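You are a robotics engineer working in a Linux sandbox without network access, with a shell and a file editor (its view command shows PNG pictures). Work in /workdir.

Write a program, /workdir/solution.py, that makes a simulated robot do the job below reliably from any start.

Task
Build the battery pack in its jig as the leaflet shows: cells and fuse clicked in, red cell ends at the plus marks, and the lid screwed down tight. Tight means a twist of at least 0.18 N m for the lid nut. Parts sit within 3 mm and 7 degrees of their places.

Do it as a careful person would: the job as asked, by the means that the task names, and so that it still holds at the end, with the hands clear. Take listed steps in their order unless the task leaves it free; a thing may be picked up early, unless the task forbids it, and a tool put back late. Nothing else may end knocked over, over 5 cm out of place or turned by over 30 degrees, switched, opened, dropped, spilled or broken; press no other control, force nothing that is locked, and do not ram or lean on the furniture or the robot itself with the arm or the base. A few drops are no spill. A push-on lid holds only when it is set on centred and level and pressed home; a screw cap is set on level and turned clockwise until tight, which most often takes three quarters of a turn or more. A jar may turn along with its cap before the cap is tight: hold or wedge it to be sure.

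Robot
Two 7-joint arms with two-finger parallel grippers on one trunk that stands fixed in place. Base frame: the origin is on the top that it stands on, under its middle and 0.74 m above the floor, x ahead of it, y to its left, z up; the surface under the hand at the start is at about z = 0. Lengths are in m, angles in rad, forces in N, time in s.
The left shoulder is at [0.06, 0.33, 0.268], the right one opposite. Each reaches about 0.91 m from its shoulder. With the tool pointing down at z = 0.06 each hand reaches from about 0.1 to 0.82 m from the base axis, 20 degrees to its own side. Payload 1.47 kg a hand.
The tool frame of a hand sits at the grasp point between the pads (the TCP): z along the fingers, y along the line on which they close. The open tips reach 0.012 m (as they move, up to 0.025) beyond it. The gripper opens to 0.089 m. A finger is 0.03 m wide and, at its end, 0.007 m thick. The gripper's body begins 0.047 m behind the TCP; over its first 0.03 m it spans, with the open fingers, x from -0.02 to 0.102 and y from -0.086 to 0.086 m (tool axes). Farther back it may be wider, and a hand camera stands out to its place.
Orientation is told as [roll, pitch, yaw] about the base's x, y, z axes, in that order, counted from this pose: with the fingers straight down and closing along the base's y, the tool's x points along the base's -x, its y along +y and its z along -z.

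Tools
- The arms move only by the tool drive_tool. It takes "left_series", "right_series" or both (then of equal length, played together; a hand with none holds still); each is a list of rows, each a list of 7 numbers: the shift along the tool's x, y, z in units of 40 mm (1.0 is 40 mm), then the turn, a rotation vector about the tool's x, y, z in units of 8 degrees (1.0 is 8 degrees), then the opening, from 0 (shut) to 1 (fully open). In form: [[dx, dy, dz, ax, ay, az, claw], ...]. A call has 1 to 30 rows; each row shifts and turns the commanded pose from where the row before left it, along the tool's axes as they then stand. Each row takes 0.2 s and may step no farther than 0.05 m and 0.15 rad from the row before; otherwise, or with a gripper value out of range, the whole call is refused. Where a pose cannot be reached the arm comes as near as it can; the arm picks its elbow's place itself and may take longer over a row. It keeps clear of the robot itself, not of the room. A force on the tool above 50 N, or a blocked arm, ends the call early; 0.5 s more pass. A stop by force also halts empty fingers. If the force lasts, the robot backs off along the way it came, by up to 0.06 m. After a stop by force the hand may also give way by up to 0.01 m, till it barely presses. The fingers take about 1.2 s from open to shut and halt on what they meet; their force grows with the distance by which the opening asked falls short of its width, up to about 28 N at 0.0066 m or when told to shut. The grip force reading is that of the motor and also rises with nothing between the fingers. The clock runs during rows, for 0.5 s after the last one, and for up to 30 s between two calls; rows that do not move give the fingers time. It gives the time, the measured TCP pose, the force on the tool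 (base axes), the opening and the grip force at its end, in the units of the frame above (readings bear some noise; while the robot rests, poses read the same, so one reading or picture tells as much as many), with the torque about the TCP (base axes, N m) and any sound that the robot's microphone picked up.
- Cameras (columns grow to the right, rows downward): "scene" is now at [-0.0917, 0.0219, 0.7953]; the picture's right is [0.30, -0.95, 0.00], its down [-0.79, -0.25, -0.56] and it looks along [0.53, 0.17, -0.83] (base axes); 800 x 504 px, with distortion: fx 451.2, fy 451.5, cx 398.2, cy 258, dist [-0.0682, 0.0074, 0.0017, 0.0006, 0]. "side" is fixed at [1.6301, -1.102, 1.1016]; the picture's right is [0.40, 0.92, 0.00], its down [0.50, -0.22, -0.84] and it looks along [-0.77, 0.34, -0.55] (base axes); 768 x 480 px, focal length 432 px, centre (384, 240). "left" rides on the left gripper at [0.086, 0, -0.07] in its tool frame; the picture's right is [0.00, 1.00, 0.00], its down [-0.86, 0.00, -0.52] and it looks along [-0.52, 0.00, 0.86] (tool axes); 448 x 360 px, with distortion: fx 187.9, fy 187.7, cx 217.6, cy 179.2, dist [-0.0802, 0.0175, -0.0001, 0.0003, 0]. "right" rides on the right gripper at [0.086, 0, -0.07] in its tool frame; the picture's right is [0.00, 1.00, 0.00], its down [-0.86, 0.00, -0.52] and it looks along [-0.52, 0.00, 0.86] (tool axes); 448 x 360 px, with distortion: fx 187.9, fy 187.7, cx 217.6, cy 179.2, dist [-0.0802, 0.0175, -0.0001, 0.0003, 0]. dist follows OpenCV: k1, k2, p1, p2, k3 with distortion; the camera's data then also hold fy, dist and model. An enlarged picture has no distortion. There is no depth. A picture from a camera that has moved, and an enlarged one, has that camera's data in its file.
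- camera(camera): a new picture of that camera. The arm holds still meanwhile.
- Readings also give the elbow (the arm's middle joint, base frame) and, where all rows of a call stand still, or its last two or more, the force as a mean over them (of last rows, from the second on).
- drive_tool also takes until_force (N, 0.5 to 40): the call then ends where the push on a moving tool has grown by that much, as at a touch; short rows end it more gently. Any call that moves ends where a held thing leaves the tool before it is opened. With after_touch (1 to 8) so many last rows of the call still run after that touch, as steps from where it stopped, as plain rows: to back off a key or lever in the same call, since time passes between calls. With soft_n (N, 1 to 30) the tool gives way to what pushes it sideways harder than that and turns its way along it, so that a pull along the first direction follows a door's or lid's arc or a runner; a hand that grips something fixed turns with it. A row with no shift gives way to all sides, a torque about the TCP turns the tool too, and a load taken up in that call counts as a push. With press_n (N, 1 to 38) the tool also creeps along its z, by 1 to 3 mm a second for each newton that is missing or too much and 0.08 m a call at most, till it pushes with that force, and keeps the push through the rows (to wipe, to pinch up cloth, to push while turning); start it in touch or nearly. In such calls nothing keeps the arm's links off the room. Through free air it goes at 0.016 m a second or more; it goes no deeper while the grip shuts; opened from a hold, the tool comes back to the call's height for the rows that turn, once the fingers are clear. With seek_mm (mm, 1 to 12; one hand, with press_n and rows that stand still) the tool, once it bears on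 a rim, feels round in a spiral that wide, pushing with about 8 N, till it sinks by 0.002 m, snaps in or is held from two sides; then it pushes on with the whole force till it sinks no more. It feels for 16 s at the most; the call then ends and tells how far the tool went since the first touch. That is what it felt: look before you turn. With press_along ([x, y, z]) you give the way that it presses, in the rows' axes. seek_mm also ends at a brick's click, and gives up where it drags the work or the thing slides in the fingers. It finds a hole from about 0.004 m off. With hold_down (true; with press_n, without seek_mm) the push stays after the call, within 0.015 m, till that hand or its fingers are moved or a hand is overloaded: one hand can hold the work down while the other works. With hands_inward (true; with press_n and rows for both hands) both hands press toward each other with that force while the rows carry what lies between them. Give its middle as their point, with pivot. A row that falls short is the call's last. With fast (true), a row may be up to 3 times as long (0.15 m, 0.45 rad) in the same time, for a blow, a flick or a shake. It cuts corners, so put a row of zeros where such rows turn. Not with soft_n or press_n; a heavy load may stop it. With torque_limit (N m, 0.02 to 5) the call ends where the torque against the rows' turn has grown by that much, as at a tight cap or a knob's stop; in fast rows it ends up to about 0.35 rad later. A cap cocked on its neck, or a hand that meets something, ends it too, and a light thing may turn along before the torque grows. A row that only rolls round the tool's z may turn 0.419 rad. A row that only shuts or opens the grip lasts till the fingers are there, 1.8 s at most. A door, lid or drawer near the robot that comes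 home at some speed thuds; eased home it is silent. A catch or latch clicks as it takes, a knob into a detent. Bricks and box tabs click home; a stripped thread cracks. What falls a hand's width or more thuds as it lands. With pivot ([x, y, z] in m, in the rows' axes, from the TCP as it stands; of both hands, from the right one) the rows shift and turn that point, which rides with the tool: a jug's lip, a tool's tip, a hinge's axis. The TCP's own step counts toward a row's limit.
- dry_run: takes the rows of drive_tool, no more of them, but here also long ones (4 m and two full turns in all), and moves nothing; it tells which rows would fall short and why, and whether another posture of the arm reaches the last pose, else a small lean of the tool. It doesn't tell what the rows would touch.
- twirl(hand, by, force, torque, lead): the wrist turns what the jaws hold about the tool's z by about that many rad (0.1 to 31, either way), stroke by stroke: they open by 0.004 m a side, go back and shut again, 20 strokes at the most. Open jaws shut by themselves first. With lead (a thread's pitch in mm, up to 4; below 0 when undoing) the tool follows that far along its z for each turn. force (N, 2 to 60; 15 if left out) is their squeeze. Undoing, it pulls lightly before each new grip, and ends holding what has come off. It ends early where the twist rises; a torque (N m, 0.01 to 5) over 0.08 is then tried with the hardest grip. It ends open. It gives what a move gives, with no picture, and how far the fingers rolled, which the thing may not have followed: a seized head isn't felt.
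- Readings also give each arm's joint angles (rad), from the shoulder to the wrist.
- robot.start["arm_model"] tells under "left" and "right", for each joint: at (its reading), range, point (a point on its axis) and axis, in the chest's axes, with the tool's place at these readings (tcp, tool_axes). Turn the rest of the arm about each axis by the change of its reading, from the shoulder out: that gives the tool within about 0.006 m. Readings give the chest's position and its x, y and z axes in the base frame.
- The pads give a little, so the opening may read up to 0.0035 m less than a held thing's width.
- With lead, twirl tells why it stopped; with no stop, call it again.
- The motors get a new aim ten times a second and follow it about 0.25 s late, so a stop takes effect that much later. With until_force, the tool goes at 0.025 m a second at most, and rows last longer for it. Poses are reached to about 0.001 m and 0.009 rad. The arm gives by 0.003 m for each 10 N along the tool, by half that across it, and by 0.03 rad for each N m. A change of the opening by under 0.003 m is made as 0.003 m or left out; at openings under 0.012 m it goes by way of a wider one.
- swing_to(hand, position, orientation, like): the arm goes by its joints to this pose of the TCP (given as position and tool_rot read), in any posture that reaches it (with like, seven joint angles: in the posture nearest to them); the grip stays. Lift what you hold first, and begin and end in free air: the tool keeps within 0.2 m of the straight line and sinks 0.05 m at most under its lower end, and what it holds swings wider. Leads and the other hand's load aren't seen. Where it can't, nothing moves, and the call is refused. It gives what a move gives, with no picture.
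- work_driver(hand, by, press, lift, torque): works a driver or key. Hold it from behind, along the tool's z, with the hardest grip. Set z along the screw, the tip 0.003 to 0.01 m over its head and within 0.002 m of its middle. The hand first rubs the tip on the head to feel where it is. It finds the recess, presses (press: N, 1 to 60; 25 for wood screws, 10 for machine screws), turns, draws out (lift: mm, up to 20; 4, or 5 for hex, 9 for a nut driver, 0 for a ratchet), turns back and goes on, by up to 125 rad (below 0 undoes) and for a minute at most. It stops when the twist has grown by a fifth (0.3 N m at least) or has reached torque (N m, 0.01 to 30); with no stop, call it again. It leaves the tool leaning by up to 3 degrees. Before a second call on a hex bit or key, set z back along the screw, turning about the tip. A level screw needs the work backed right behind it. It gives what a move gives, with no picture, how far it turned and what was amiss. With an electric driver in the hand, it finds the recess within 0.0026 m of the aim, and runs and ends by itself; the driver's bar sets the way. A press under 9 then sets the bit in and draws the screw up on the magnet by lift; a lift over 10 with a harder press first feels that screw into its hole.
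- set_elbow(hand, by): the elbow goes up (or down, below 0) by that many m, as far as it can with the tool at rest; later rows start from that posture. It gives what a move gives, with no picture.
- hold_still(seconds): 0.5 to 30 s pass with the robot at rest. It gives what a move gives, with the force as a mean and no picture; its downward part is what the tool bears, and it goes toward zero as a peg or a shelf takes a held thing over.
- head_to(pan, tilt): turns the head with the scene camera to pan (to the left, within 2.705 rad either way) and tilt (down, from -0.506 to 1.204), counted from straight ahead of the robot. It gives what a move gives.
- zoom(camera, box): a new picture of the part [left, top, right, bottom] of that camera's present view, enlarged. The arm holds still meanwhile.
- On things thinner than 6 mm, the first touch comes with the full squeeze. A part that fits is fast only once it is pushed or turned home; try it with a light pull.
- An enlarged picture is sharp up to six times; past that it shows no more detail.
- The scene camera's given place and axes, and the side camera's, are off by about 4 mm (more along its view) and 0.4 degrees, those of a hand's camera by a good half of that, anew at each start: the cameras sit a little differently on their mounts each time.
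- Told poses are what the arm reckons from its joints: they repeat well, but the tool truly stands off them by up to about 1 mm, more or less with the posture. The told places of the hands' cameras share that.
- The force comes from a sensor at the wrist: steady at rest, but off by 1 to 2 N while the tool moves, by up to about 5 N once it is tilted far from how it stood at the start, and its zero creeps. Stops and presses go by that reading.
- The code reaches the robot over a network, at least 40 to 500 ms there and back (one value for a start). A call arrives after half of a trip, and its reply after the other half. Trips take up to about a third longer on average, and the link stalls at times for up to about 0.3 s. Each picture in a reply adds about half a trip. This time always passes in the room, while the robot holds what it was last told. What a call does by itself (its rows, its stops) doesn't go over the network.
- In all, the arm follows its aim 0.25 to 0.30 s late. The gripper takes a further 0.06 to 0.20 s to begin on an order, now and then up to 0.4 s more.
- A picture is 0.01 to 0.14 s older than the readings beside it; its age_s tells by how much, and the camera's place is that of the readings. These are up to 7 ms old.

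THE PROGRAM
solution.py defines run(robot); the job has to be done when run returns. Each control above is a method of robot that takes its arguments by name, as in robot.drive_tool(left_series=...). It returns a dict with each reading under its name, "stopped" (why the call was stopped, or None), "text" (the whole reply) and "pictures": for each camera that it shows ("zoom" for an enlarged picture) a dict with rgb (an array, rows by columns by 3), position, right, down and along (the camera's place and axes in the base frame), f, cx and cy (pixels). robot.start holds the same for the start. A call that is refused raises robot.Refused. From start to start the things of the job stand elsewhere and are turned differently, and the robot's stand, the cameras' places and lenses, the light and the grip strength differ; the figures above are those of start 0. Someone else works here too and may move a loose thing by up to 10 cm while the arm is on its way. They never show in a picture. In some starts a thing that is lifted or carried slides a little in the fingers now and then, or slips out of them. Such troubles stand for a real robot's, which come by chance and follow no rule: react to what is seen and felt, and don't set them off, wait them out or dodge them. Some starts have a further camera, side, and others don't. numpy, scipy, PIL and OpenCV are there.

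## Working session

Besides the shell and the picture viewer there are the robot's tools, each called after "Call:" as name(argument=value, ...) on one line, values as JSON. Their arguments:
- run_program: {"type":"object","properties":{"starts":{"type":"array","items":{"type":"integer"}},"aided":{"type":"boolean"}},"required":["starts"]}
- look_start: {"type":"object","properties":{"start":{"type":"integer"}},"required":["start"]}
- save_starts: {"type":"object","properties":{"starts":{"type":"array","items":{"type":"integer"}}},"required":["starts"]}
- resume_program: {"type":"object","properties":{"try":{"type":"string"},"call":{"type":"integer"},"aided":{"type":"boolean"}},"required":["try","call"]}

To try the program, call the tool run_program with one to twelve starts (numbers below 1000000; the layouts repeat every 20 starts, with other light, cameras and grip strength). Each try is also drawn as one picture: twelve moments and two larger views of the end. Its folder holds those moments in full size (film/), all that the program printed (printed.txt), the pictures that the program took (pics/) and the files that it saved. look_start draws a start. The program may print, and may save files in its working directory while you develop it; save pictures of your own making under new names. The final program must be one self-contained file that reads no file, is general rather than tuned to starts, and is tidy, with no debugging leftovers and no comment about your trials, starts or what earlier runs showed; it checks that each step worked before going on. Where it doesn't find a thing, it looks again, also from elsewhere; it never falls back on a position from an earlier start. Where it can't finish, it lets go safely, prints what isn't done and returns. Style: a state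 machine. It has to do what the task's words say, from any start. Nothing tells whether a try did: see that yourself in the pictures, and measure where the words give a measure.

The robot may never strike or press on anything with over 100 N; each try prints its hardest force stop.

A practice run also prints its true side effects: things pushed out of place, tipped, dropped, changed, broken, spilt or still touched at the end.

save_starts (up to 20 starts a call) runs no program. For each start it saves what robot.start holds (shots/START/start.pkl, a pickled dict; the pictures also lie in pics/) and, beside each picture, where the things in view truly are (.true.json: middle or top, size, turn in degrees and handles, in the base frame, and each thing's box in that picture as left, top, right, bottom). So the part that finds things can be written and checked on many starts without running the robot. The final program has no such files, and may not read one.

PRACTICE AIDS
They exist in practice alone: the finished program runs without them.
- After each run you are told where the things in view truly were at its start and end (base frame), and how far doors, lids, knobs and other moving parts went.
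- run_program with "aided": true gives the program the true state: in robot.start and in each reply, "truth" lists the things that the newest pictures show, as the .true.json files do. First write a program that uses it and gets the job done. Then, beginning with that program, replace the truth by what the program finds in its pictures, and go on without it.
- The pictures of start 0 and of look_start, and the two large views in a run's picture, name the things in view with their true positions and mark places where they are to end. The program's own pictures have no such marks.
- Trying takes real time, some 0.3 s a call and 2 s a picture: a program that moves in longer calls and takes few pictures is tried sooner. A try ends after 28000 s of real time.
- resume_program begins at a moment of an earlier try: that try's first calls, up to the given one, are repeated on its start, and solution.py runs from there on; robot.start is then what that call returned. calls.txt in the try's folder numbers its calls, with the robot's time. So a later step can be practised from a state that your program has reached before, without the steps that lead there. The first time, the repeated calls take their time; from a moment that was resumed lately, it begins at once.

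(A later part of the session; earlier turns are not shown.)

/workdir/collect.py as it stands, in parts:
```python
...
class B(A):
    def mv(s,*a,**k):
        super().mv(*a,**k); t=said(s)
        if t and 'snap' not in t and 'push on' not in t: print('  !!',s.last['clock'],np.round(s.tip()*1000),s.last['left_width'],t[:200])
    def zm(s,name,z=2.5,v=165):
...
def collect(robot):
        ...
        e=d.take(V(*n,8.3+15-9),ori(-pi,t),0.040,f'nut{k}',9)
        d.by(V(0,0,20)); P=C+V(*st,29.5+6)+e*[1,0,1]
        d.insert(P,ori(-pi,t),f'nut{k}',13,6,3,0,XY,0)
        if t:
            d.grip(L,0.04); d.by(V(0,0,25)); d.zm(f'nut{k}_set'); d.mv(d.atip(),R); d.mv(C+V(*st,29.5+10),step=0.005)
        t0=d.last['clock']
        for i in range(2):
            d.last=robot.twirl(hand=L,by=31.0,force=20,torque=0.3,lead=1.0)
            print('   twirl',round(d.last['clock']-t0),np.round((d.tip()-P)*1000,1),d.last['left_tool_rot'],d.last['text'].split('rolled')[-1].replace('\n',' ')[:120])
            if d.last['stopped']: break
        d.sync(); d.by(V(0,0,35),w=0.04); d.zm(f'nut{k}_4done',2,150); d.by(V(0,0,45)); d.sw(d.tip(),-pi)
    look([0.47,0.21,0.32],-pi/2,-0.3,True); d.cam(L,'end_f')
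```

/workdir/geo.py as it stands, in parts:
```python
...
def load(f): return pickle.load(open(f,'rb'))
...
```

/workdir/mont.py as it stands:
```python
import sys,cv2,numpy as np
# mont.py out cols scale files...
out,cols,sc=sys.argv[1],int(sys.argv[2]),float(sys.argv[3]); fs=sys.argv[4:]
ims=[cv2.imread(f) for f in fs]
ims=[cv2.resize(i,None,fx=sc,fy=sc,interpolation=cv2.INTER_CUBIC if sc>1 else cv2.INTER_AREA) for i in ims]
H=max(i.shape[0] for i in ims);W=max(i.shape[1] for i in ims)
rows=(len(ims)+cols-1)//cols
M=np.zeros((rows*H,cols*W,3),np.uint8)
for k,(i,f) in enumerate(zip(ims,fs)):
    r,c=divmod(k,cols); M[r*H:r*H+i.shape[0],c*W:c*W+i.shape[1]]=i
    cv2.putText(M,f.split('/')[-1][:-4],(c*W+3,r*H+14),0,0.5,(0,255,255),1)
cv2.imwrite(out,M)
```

View /workdir/tmp/m.png

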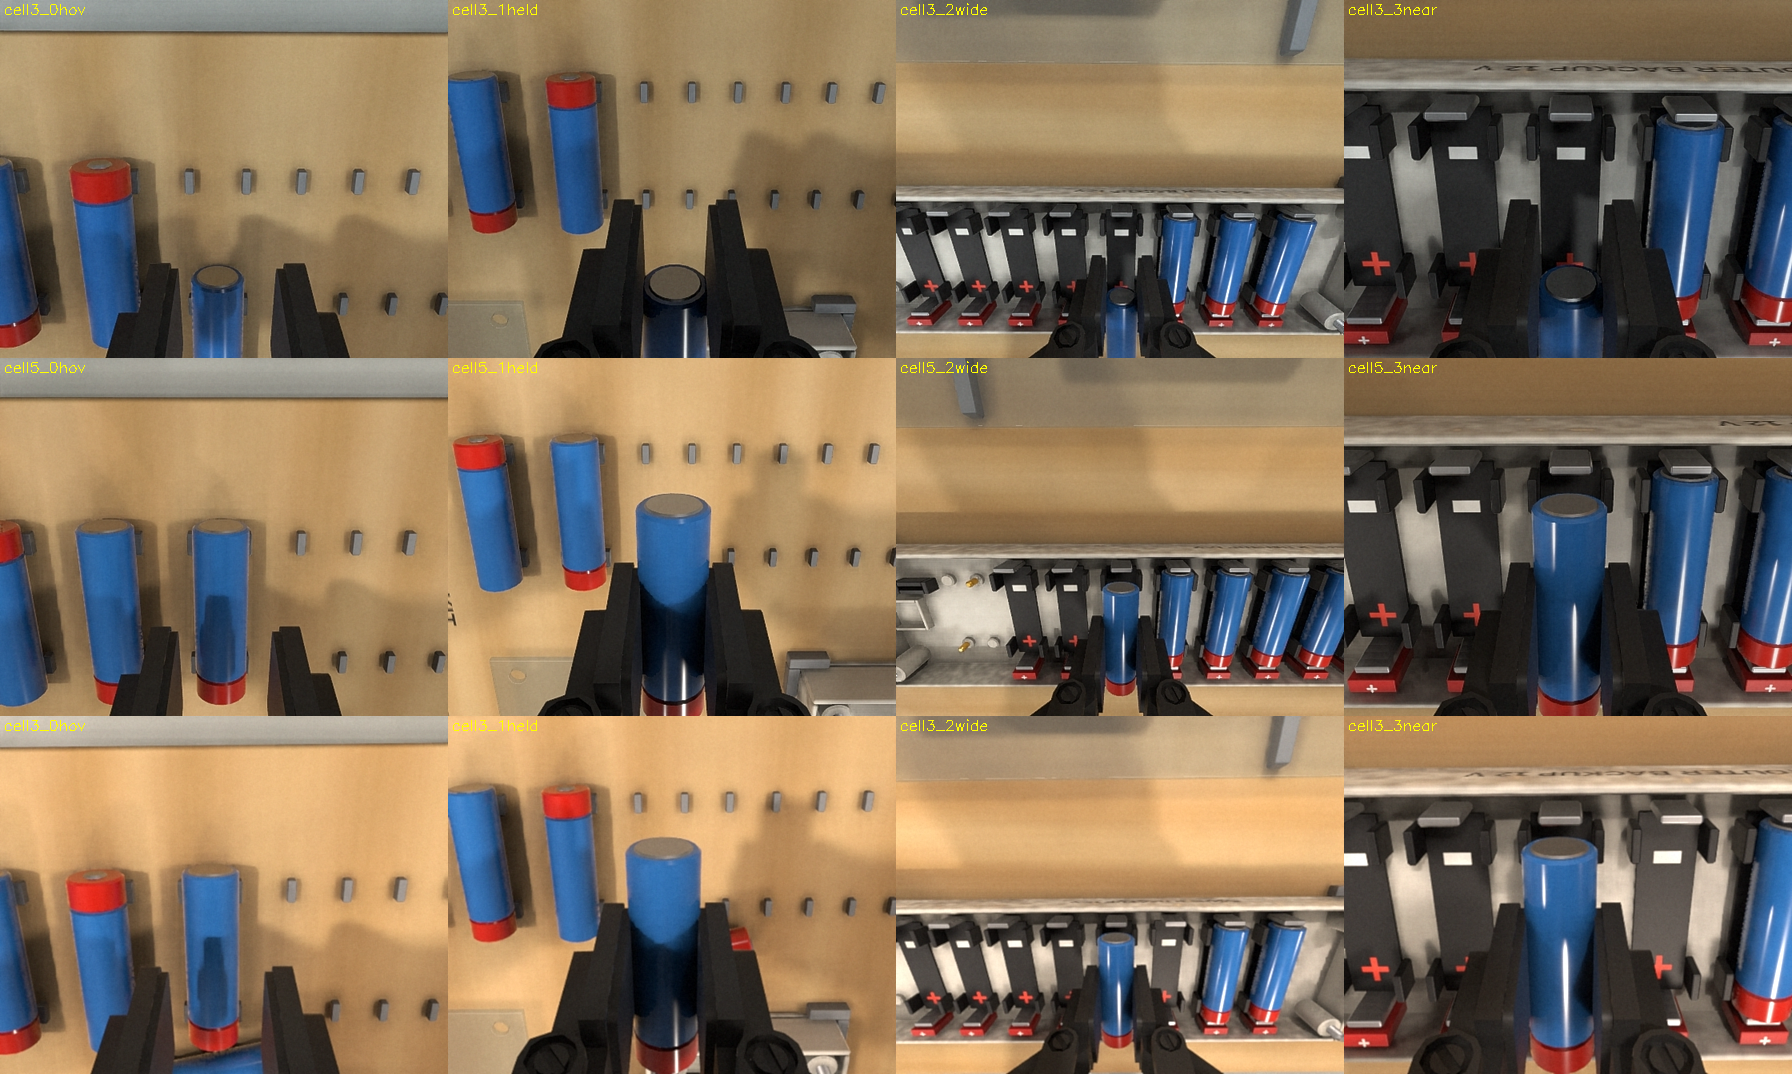

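```bash
cd /workdir && o=runs/016_start; python3 mont.py tmp/m.png 5 0.85 ${o}2/out/{board,fuse,mod,lid,nut0}_{0hov,1held,2wide,3near,4done}.png
```

```text
(no output)
```

View /workdir/tmp/m.png

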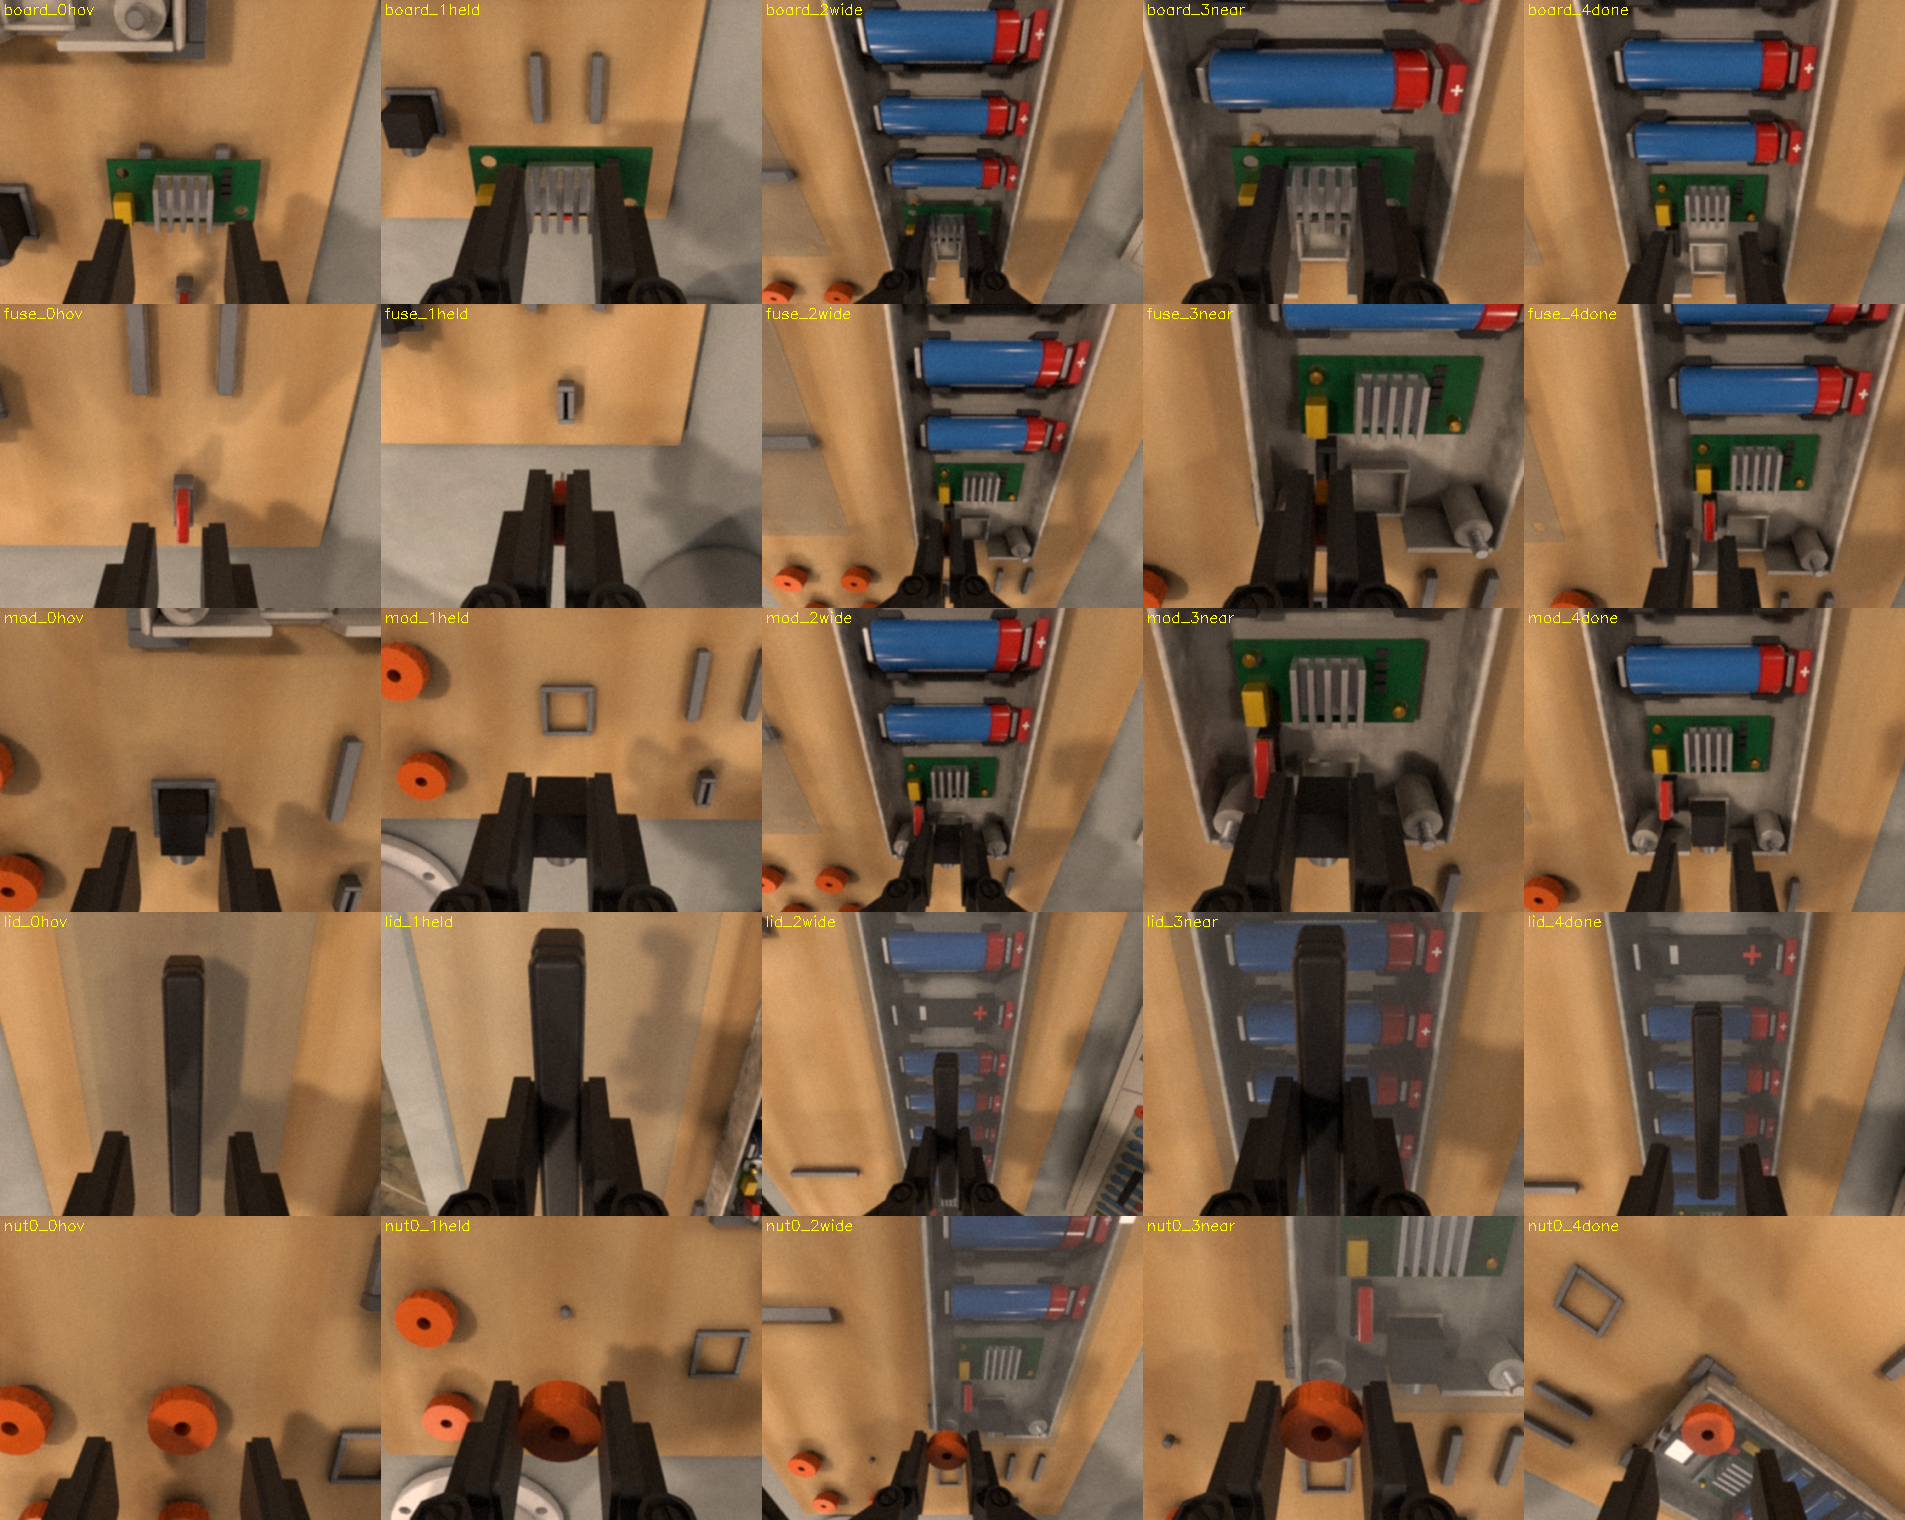

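```bash
cd /workdir && o=runs/016_start; python3 mont.py tmp/m.png 4 1 runs/009_start0/out/{cell_11,cell_13,handle_08,handle_14,mod_03,fuse_03,nut_04}.png ${o}4/out/fing_f.png ${o}4/out/{s1_f,s2_z,k0,k2}.png; python3 -c "
import pickle,numpy as np
s=pickle.load(open('shots/0/start.pkl','rb')); m=s['arm_model']['left']
for k in m: print(k,np.round(m[k],3).tolist())
print([k for k in s])"
```

```text
at [-1.076, -0.376, 0.539, 2.108, 0.194, 1.363, 2.533]
range [[-3.054, 3.054], [-2.025, 2.059], [-3.054, 3.054], [-0.052, 3.159], [-3.054, 3.054], [-1.658, 3.107], [-3.054, 3.054]]
point [[0.06, 0.33, 0.0], [0.06, 0.33, 0.0], [0.009, 0.235, 0.273], [0.053, 0.26, 0.289], [0.349, 0.448, 0.293], [0.349, 0.448, 0.293], [0.411, 0.491, 0.196]]
axis [[0.0, 0.0, -1.0], [-0.88, 0.475, 0.0], [0.174, 0.323, -0.93], [-0.528, 0.828, 0.188], [-0.803, -0.56, 0.206], [-0.572, 0.82, -0.0], [-0.0, -0.0, 1.0]]Traceback (most recent call last):
  File "<string>", line 4, in <module>
    for k in m: print(k,np.round(m[k],3).tolist())
                        ~~~~~~~~^^^^^^^^
    return _wrapfunc(a, 'round', decimals=decimals, out=out)
    return _wrapit(obj, method, *args, **kwds)
    result = getattr(arr, method)(*args, **kwds)
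numpy._core._exceptions._UFuncOutputCastingError: Cannot cast ufunc 'multiply' output from dtype('float64') to dtype('bool') with casting rule 'same_kind'
```

View /workdir/tmp/m.png

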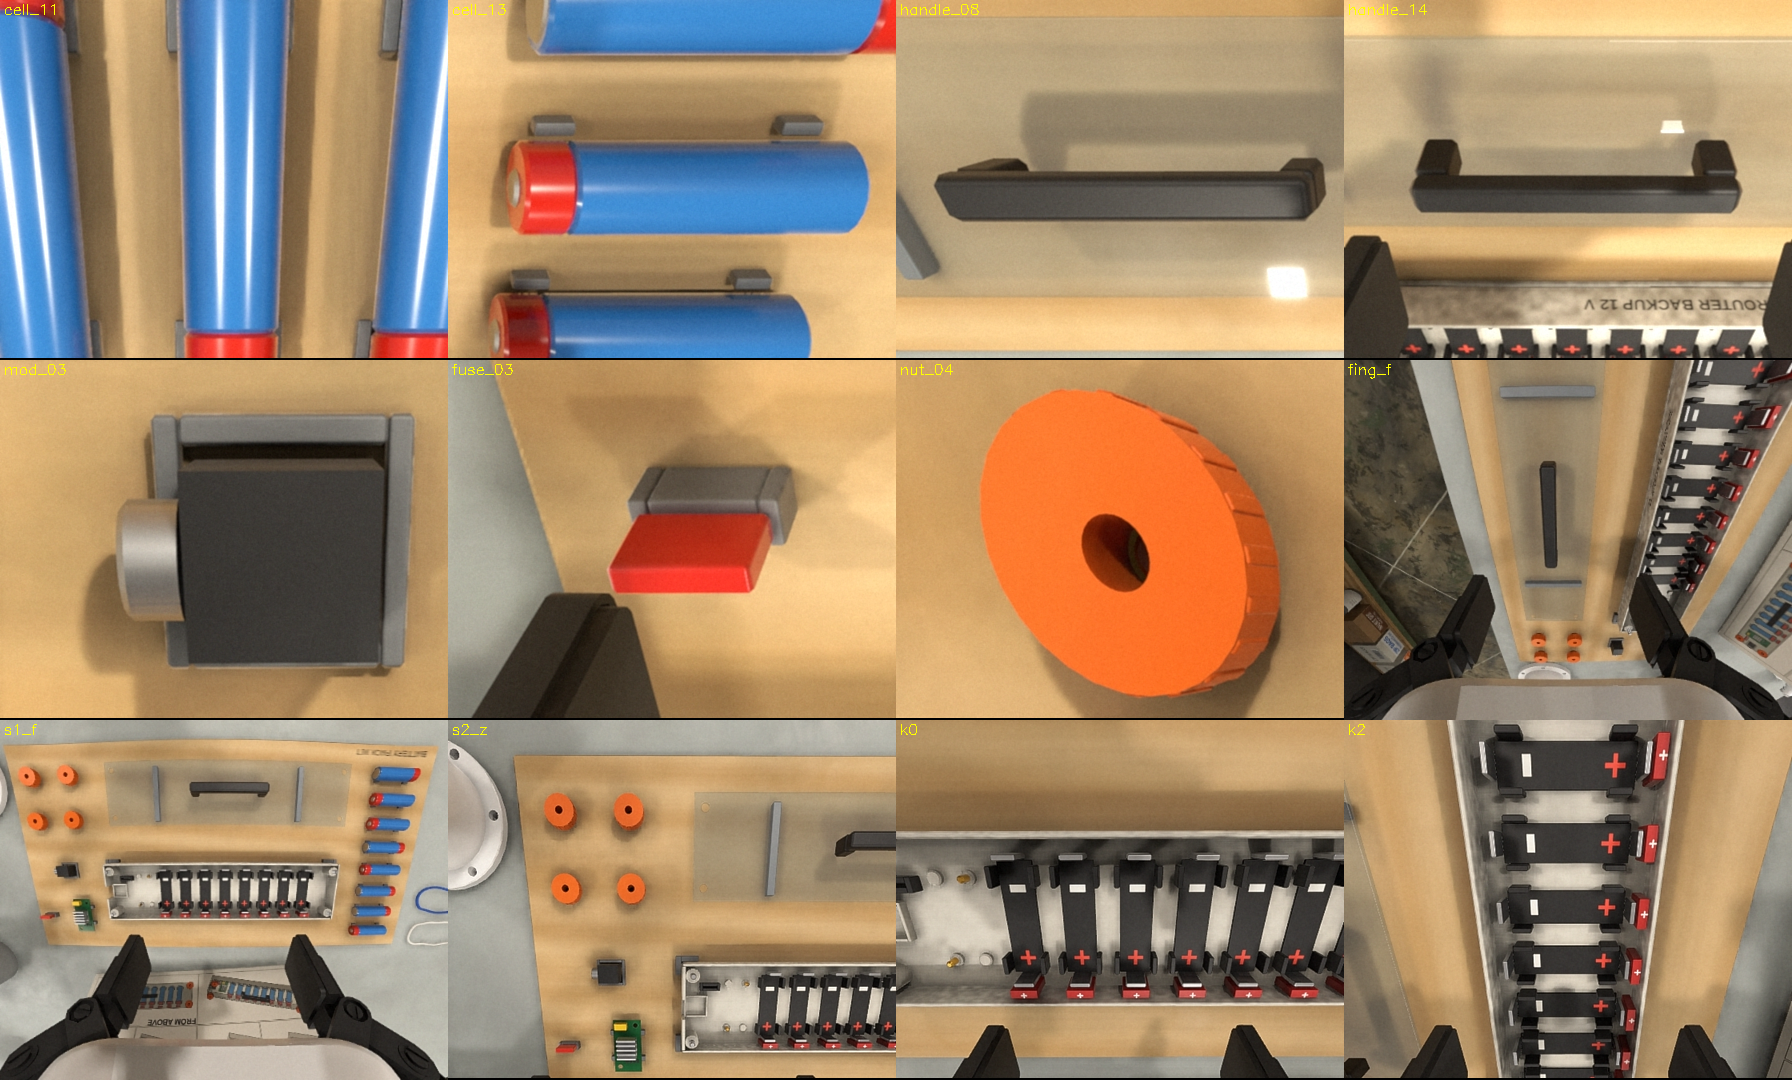

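```bash
mkdir -p /workdir/src && cd /workdir && cat > src/a_geom.py <<'EOF'
import itertools

import cv2
import numpy as np
from scipy.ndimage import gaussian_filter1d
from scipy.optimize import least_squares
from scipy.spatial.transform import Rotation

PI = np.pi
UP = np.array([0.0, 0.0, 1.0])


# ------------------------------------------------------------------ poses

def frame(at=(0, 0, 0), turn=(0, 0, 0)):
    """A pose from a place and a rotation vector or matrix."""
    pose = np.eye(4)
    pose[:3, :3] = turn if np.ndim(turn) == 2 else Rotation.from_rotvec(turn).as_matrix()
    pose[:3, 3] = at
    return pose


def inverse(pose):
    return np.linalg.inv(pose)


def moved(pose, points):
    return np.asarray(points) @ pose[:3, :3].T + pose[:3, 3]


def turn_of(pose):
    return Rotation.from_matrix(pose[:3, :3]).as_rotvec()


def twist_of(pose):
    return np.r_[pose[:3, 3], turn_of(pose)]


def nudged(pose, twist):
    """The pose shifted along and turned about its own axes."""
    return pose @ frame(twist[:3], twist[3:])


def shifted(pose, by):
    """The pose shifted along the base's axes."""
    return frame(by) @ pose


def heading(pose):
    return np.arctan2(pose[1, 0], pose[0, 0])


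def wrapped(angle):
    return (angle + PI) % (2 * PI) - PI


def unit(vectors):
    return vectors / (np.linalg.norm(vectors, axis=-1, keepdims=True) + 1e-12)


def dot(a, b):
    return (a * b).sum(-1)


# ------------------------------------------------------------------ shapes

WOOD, GREY, BLACK, BLUE, RED, GREEN, YELLOW, ORANGE, HAND = range(9)
PAINT = np.array([(200, 160, 105), (165, 165, 160), (40, 40, 40), (45, 110, 190), (190, 35, 30),
                  (25, 90, 50), (210, 170, 30), (230, 95, 30), (35, 35, 35)], float)


class Solid:
    """A convex prism of one colour: an anticlockwise outline drawn out from low to high."""

    def __init__(self, colour, outline, low, high, place=np.eye(4), smooth=False):
        flat = np.c_[outline, np.zeros(len(outline))]
        bottom, top = moved(place, flat + low * UP), moved(place, flat + high * UP)
        axis = place[:3, 2]
        sides = unit(np.cross(np.roll(top, -1, 0) - top, axis))
        self.colour = colour
        self.corners = np.r_[bottom, top]
        self.normals = np.r_[sides, [axis, -axis]]
        self.offsets = dot(self.normals, np.r_[top, [top[0], bottom[0]]])
        self.edges = []
        for k, side in enumerate(sides):
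            after = (k + 1) % len(sides)
            self.edges += [(top[k], top[after], side, axis, False),
                           (bottom[k], bottom[after], side, -axis, False),
                           (bottom[k], top[k], side, sides[k - 1], smooth)]


def box(colour, x, y, z):
    """A box; each extent is a pair of bounds, or a size about zero."""
    x, y, z = (sorted(e) if np.ndim(e) else (-e / 2, e / 2) for e in (x, y, z))
    return Solid(colour, [(x[0], y[0]), (x[1], y[0]), (x[1], y[1]), (x[0], y[1])], *z)


def rod(colour, radius, low, high, at=(0, 0, 0), along='z', sides=24):
    angles = np.linspace(0, 2 * PI, sides, endpoint=False)
    reach = 2 * radius / (1 + np.cos(PI / sides))
    place = frame(at, (0, PI / 2 if along == 'x' else 0, 0))
    return Solid(colour, reach * np.c_[np.cos(angles), np.sin(angles)], low, high, place, True)


class Shape:
    """Solids that belong together, with points spaced along their edges."""

    def __init__(self, solids, spacing=1.5):
        self.solids = solids
        self.corners = np.concatenate([solid.corners for solid in solids])
        rows = []
        for solid in solids:
            for start, end, one, other, smooth in solid.edges:
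                count = int(np.ceil(np.linalg.norm(end - start) / spacing))
                rows += [np.r_[start + (end - start) * (k + 0.5) / count, unit(end - start),
                               one, other, smooth] for k in range(count)]
        rows = np.array(rows)
        self.points, self.tangents, self.one_face, self.other_face = np.hsplit(rows[:, :12], 4)
        self.smooth = rows[:, 12] > 0


def cast(scene, eye, rays):
    """How far along the rays the first of the (shape, pose) pairs is met, and its colour."""
    depth, colour = np.full(len(rays), np.inf), np.full(len(rays), WOOD)
    for shape, pose in scene:
        origin, ways = moved(inverse(pose), eye), rays @ pose[:3, :3]
        aims = unit(ways)
        for solid in shape.solids:
            middle = solid.corners.mean(0)
            size = dot(solid.corners[0] - middle, solid.corners[0] - middle) + 1
            span = middle - origin
            near = np.flatnonzero(dot(span, span) - (aims @ span) ** 2 < size)
            rate = ways[near] @ solid.normals.T + 1e-12
            steps = (solid.offsets - solid.normals @ origin) / rate
            enter = np.where(rate < 0, steps, -np.inf).max(1)
            leave = np.where(rate > 0, steps, np.inf).min(1)
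            hit = (enter > 0) & (enter < leave) & (enter < depth[near])
            depth[near[hit]], colour[near[hit]] = enter[hit], solid.colour
    return depth, colour
EOF
cat > src/c_view.py <<'EOF'


# ------------------------------------------------------------------ seeing

TINT = np.array([(0.3, 0.3, 0.3), (0.71, 0.0, -0.71), (0.41, -0.82, 0.41)]).T


def tint(rgb):
    """Colours as brightness and two hues, so that a shadow changes little but the first."""
    return np.log(rgb + 8.0) @ TINT


class View:
    """A hand camera's picture without distortion, and where it was taken."""

    def __init__(self, picture, tool, gap, mount=np.eye(4), balance=1.0):
        axes = np.c_[picture['right'], picture['down'], picture['along']]
        self.told = frame(1000 * np.asarray(picture['position']), Rotation.from_matrix(axes).as_matrix())
        self.pose = self.told @ mount
        self.rgb = (picture['rgb'] * balance).astype(np.float32)
        self.focal = picture['f']
        self.centre = np.array([picture['cx'], picture['cy']])
        self.size = np.array(self.rgb.shape[1::-1])
        self.tool = tool
        self.hand = (hand_shape(gap), tool)

    @property
    def eye(self):
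        return self.pose[:3, 3]

    def project(self, points):
        """Pixels and depths of points in the base frame."""
        seen = moved(inverse(self.pose), points)
        depth = np.maximum(seen[..., 2], 1.0)
        return self.centre + self.focal * seen[..., :2] / depth[..., None], depth

    def rays(self, pixels):
        return np.c_[(pixels - self.centre) / self.focal, np.ones(len(pixels))] @ self.pose[:3, :3].T

    def on_level(self, pixels, height):
        rays = self.rays(pixels)
        return self.eye + rays * ((height - self.eye[2]) / np.minimum(rays[:, 2:], -1e-3))

    def shows(self, pixels, margin=3):
        return ((pixels > margin) & (pixels < self.size - 1 - margin)).all(-1)

    def colours(self, pixels):
        x, y = pixels.astype(np.float32).transpose(2, 0, 1)
        return cv2.remap(self.rgb, x, y, cv2.INTER_LINEAR, borderMode=cv2.BORDER_REPLICATE)


class Outline:
    """The points on a shape's edges where a view should show one colour meeting another."""

    def __init__(self, shape, pose, view, scenery):
        self.view = view
        sight = moved(inverse(pose), view.eye) - shape.points
        one, other = dot(shape.one_face, sight) > 0, dot(shape.other_face, sight) > 0
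        keep = np.where(shape.smooth, one ^ other, one | other)
        keep &= view.shows(view.project(moved(pose, shape.points))[0])
        self.points, self.tangents = shape.points[keep], shape.tangents[keep]
        pixels, depth, normals = self.drawn(pose)
        beside = 0.3 * view.focal / depth[:, None] * normals
        met, colours = cast([(shape, pose), view.hand] + scenery, view.eye,
                            view.rays(np.r_[pixels, pixels + beside, pixels - beside]))
        _, ahead, behind = colours.reshape(3, -1)
        keep = (met[:len(depth)] > depth - 0.3) & (ahead != behind) & (ahead != HAND) & (behind != HAND)
        self.points, self.tangents = self.points[keep], self.tangents[keep]
        self.contrast = unit(tint(PAINT[ahead[keep]]) - tint(PAINT[behind[keep]]))

    def drawn(self, pose):
        pixels, depth = self.view.project(moved(pose, self.points))
        along = unit(self.view.project(moved(pose, self.points + 0.1 * self.tangents))[0] - pixels)
        return pixels, depth, np.c_[-along[:, 1], along[:, 0]]

    def search(self, pose, reach):
        """Look across each edge, up to reach mm, for the expected change of colour."""
        pixels, depth, self.normals = self.drawn(pose)
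        scale = self.view.focal / depth
        spacing = 0.5
        half = int((reach * np.median(scale) + 4) / spacing)
        steps = np.arange(-half, half + 1) * spacing
        lines = pixels[:, None] + steps[:, None] * self.normals[:, None]
        along = self.normals[:, None, ::-1] * (1.5, -1.5)
        rgb = sum(self.view.colours(lines + k * along) for k in (-1, 0, 1)) / 3
        slope = np.linalg.norm(gaussian_filter1d(rgb, 2, axis=1, order=1), axis=2) / spacing
        change = gaussian_filter1d(tint(rgb), 3, axis=1, order=1)
        strength = slope * np.maximum(dot(unit(change), self.contrast[:, None]), 0) ** 2
        nearness = 1 / (1 + (steps / (reach * scale[:, None] + 1)) ** 2)
        peak = (slope >= np.roll(slope, 1, 1)) & (slope > np.roll(slope, -1, 1)) & (abs(steps) < steps[-4])
        best = np.clip((peak * strength * nearness).argmax(1), 1, len(steps) - 2)
        rows = np.arange(len(best))
        before, top, after = (slope[rows, best + k] for k in (-1, 0, 1))
        fine = np.clip(0.5 * (before - after) / (before - 2 * top + after - 1e-6), -1, 1)
        self.found = pixels + (steps[best] + fine * spacing)[:, None] * self.normals
        self.trust = np.clip((strength[rows, best] - 2) / 6, 0, 1) * peak[rows, best]

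    def misses(self, pose):
        """How many mm the edges lie off the found ones, and how a twist of the pose changes that."""
        points = moved(pose, self.points)
        pixels, depth = self.view.project(points)
        slant = dot(self.normals, pixels - self.view.centre) / self.view.focal
        push = np.c_[self.normals, -slant] @ self.view.pose[:3, :3].T @ pose[:3, :3]
        miss = dot(self.normals, pixels - self.found) * depth / self.view.focal
        return miss, np.c_[push, np.cross(self.points, push)]


def fit(shape, pose, views, scenery, doubt, reaches=(3, 1.5, 0.7, 0.4)):
    """Bring a shape's edges onto those in the views.

    doubt holds how far the given pose may be off, along and about its own axes.
    Returns the pose and the share of the edges that were found where they belong.
    """
    start, hold = pose, np.diag(1 / np.square(doubt))
    for reach in reaches:
        outlines = [Outline(shape, pose, view, scenery) for view in views]
        outlines = [outline for outline in outlines if len(outline.points) > 5]
        if not outlines:
            return pose, 0.0
        for outline in outlines:
            outline.search(pose, reach)
        trust = np.concatenate([outline.trust for outline in outlines])
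        for width in reach * np.array([0.8, 0.5, 0.35, 0.3]):
            miss, slopes = map(np.concatenate, zip(*(outline.misses(pose) for outline in outlines)))
            weight = trust / (1 + (miss / width) ** 2) ** 2 * min(1, 40 / len(miss)) / (0.2 * reach) ** 2
            pose = nudged(pose, -np.linalg.solve(
                slopes.T @ (weight[:, None] * slopes) + hold,
                slopes.T @ (weight * miss) + hold @ twist_of(inverse(start) @ pose)))
    return pose, np.mean((abs(miss) < max(0.35, reaches[-1] / 2)) & (trust > 0.1))
EOF
cat > src/b_models.py <<'EOF'


# ------------------------------------------------------------------ the kit

BAYS = [138 - 33 * k for k in range(8)]
STUDS = [(-176, 34), (176, -34), (176, 34), (-176, -34)]


def case_solids(d):
    solids = [box(GREY, 372, 92, (0, d['floor'])), box(GREY, (d['wx'], 186), 92, (0, d['wtop']))]
    for side in (-1, 1):
        solids += [box(GREY, 372, (side * d['wy'], side * d['woy']), (0, d['wtop'])),
                   box(GREY, (-186, -d['wx']), (side * 11, side * 46), (0, d['wtop']))]
    for x in BAYS:
        def about(size):
            return x - size / 2, x + size / 2
        solids += [box(BLACK, about(d['sw']), d['sl'], (4, d['stop'])),
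                   box(GREY, about(d['mw']), (d['my0'], d['my1']), (5, d['mz'])),
                   box(RED, about(d['pl']), (d['py'] - d['pw']/2, d['py'] + d['pw']/2), (5, d['mz'])),
                   box(RED, about(d['pw']), (d['py'] - d['pl']/2, d['py'] + d['pl']/2), (5, d['mz'])),
                   box(RED, about(d['bw']), (d['by0'], d['by1']), (4, d['btop']))]
        for side in (-1, 1):
            solids.append(box(GREY, about(d['cw']), (side * d['cy0'], side * d['cy1']), (4, d['ctop'])))
            solids += [box(BLACK, (x + k * d['kx0'], x + k * d['kx1']), (side * d['ky0'], side * d['ky1']), (4, d['ktop'])) for k in (-1, 1)]
    for x, y in STUDS:
        solids += [rod(GREY, 7, 4, 26.5, (x, y, 0), sides=12), rod(GREY, 3, 26, 36.4, (x, y, 0), sides=8)]
    solids += [rod(YELLOW, 2, 8, 15, (x, y, 0), sides=12) for x, y in ((-119, 24), (-137, -24))]
    solids.append(box(BLACK, (d['hx0'], d['hx1']), (d['hy0'], d['hy1']), (4, d['htop'])))
    return solids
CD=dict(floor=4.5,wx=183,wy=43,woy=46,wtop=26.5,sw=19.4,sl=66.2,stop=5.5,mw=8.9,my0=16.45,my1=20.75,mz=6.6,pl=9.5,pw=2.2,py=-22.6,
 bw=15.6,by0=-42,by1=-36.5,btop=23,cw=14,cy0=33.6,cy1=35.5,ctop=22,kx0=9.7,kx1=12.5,ky0=20,ky1=30,ktop=15.4,hx0=-167.75,hx1=-146.25,hy0=18.1,hy1=25.5,htop=11.1)
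CASE = Shape(case_solids(CD), 3)


def fingertip(gap):
    """How far the fingertips reach beyond the TCP."""
    return np.interp(gap, (0, 5, 26, 50, 70, 89), (24.5, 25, 25, 23, 19, 12.6))


def hand_shape(gap):
    tip, inner = fingertip(gap), gap / 2
    solids = [box(HAND, (-20, 45), 120, (-65, -47))]
    for side in (-1, 1):
        solids += [box(HAND, 34, (side * (inner - 0.6), side * (inner + 8)), (tip - 60, tip + 0.6)),
                   box(HAND, 20, (side * inner, side * (inner + 15)), (tip - 60, tip - 6)),
                   box(HAND, 34, (side * (inner + 3), side * (inner + 35)), (tip - 70, tip - 33))]
    return Shape(solids, 200)
EOF
cat > lab.py <<'EOF'
import glob,pickle,os,sys,time
for f in sorted(glob.glob('/workdir/src/[a-c]*.py')): exec(compile(open(f).read(),f,'exec'))
np.set_printoptions(precision=2,suppress=True,linewidth=200)
def tool_of(st):
    return frame(1000*np.array(st['left_position']),Rotation.from_euler('xyz',st['left_tool_rot']).as_matrix()@np.diag([-1.,1,-1]))
def lv(f,mount=np.eye(4),balance=1.0):
    p=pickle.load(open(f,'rb')); st=p['state']
    if p.get('dist') is not None:
        K=np.array([[p['f'],0,p['cx']],[0,p['fy'],p['cy']],[0,0,1]]); K2=K.copy(); K2[1,1]=p['f']
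        p['rgb']=cv2.undistort(p['rgb'],K,p['dist'],None,K2)
    v=View(p,tool_of(st),st['left_width']*1000,mount,balance); v.name=f; v.gap=st['left_width']*1000; return v
def overlay(v,items,scenery=[],sc=2,reach=0.5):
    im=cv2.resize(np.clip(v.rgb,0,255).astype(np.uint8),None,fx=sc,fy=sc,interpolation=cv2.INTER_CUBIC)
    for shape,pose in items:
        o=Outline(shape,pose,v,scenery)
        if len(o.points)<2: continue
        o.search(pose,reach); m,_=o.misses(pose); px=o.drawn(pose)[0]
        for u,mm,t in zip((px+0.5)*sc-0.5,m,o.trust):
            cv2.circle(im,(int(round(u[0]*4)),int(round(u[1]*4))),5,(0,255,0) if abs(mm)<0.2 and t>0.1 else (255,255,0) if abs(mm)<0.35 and t>0.1 else (255,0,255),-1,cv2.LINE_AA,2)
    cv2.putText(im,v.name[-32:].replace('/out',''),(3,14),0,0.5,(255,255,0),1)
    return im
def sheet(ims,cols,f='/workdir/tmp/m.png'):
    H=max(i.shape[0] for i in ims);W=max(i.shape[1] for i in ims); M=np.zeros((-(-len(ims)//cols)*H,cols*W,3),np.uint8)
    for k,i in enumerate(ims): M[k//cols*H:k//cols*H+i.shape[0],k%cols*W:k%cols*W+i.shape[1]]=i
    cv2.imwrite(f,M[:,:,::-1])
C0=frame((477.3,150.3,8.3))
EOF
cat > t1.py <<'EOF'
from lab import *
ims=[]
for k in (0,2,3,4):
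    v=lv(f'runs/016_start4/out/k{k}.pkl'); t=time.time()
    p,s=fit(CASE,C0,[v],[],(5,5,5,.02,.02,.02),(4,3,1.5,.7,.4)); print(twist_of(inverse(C0)@p)*[1,1,1,1e3,1e3,1e3],s,time.time()-t)
    ims.append(overlay(v,[(CASE,p)]))
sheet(ims,2)
EOF
python3 t1.py
```

```text
[-0.61 -2.28 -2.29  9.43 -0.31  0.68] 0.7030784508440914 0.12073445320129395
[-3.41  0.72 -2.1   2.25  2.2   0.65] 0.7671840354767184 0.11141586303710938
[ -0.54   3.32  -2.07 -13.49  -2.26   1.03] 0.6318101933216169 0.1270279884338379
[-3.53  0.32 -2.27  1.97  0.07  0.28] 0.7588075880758808 0.08637666702270508
```

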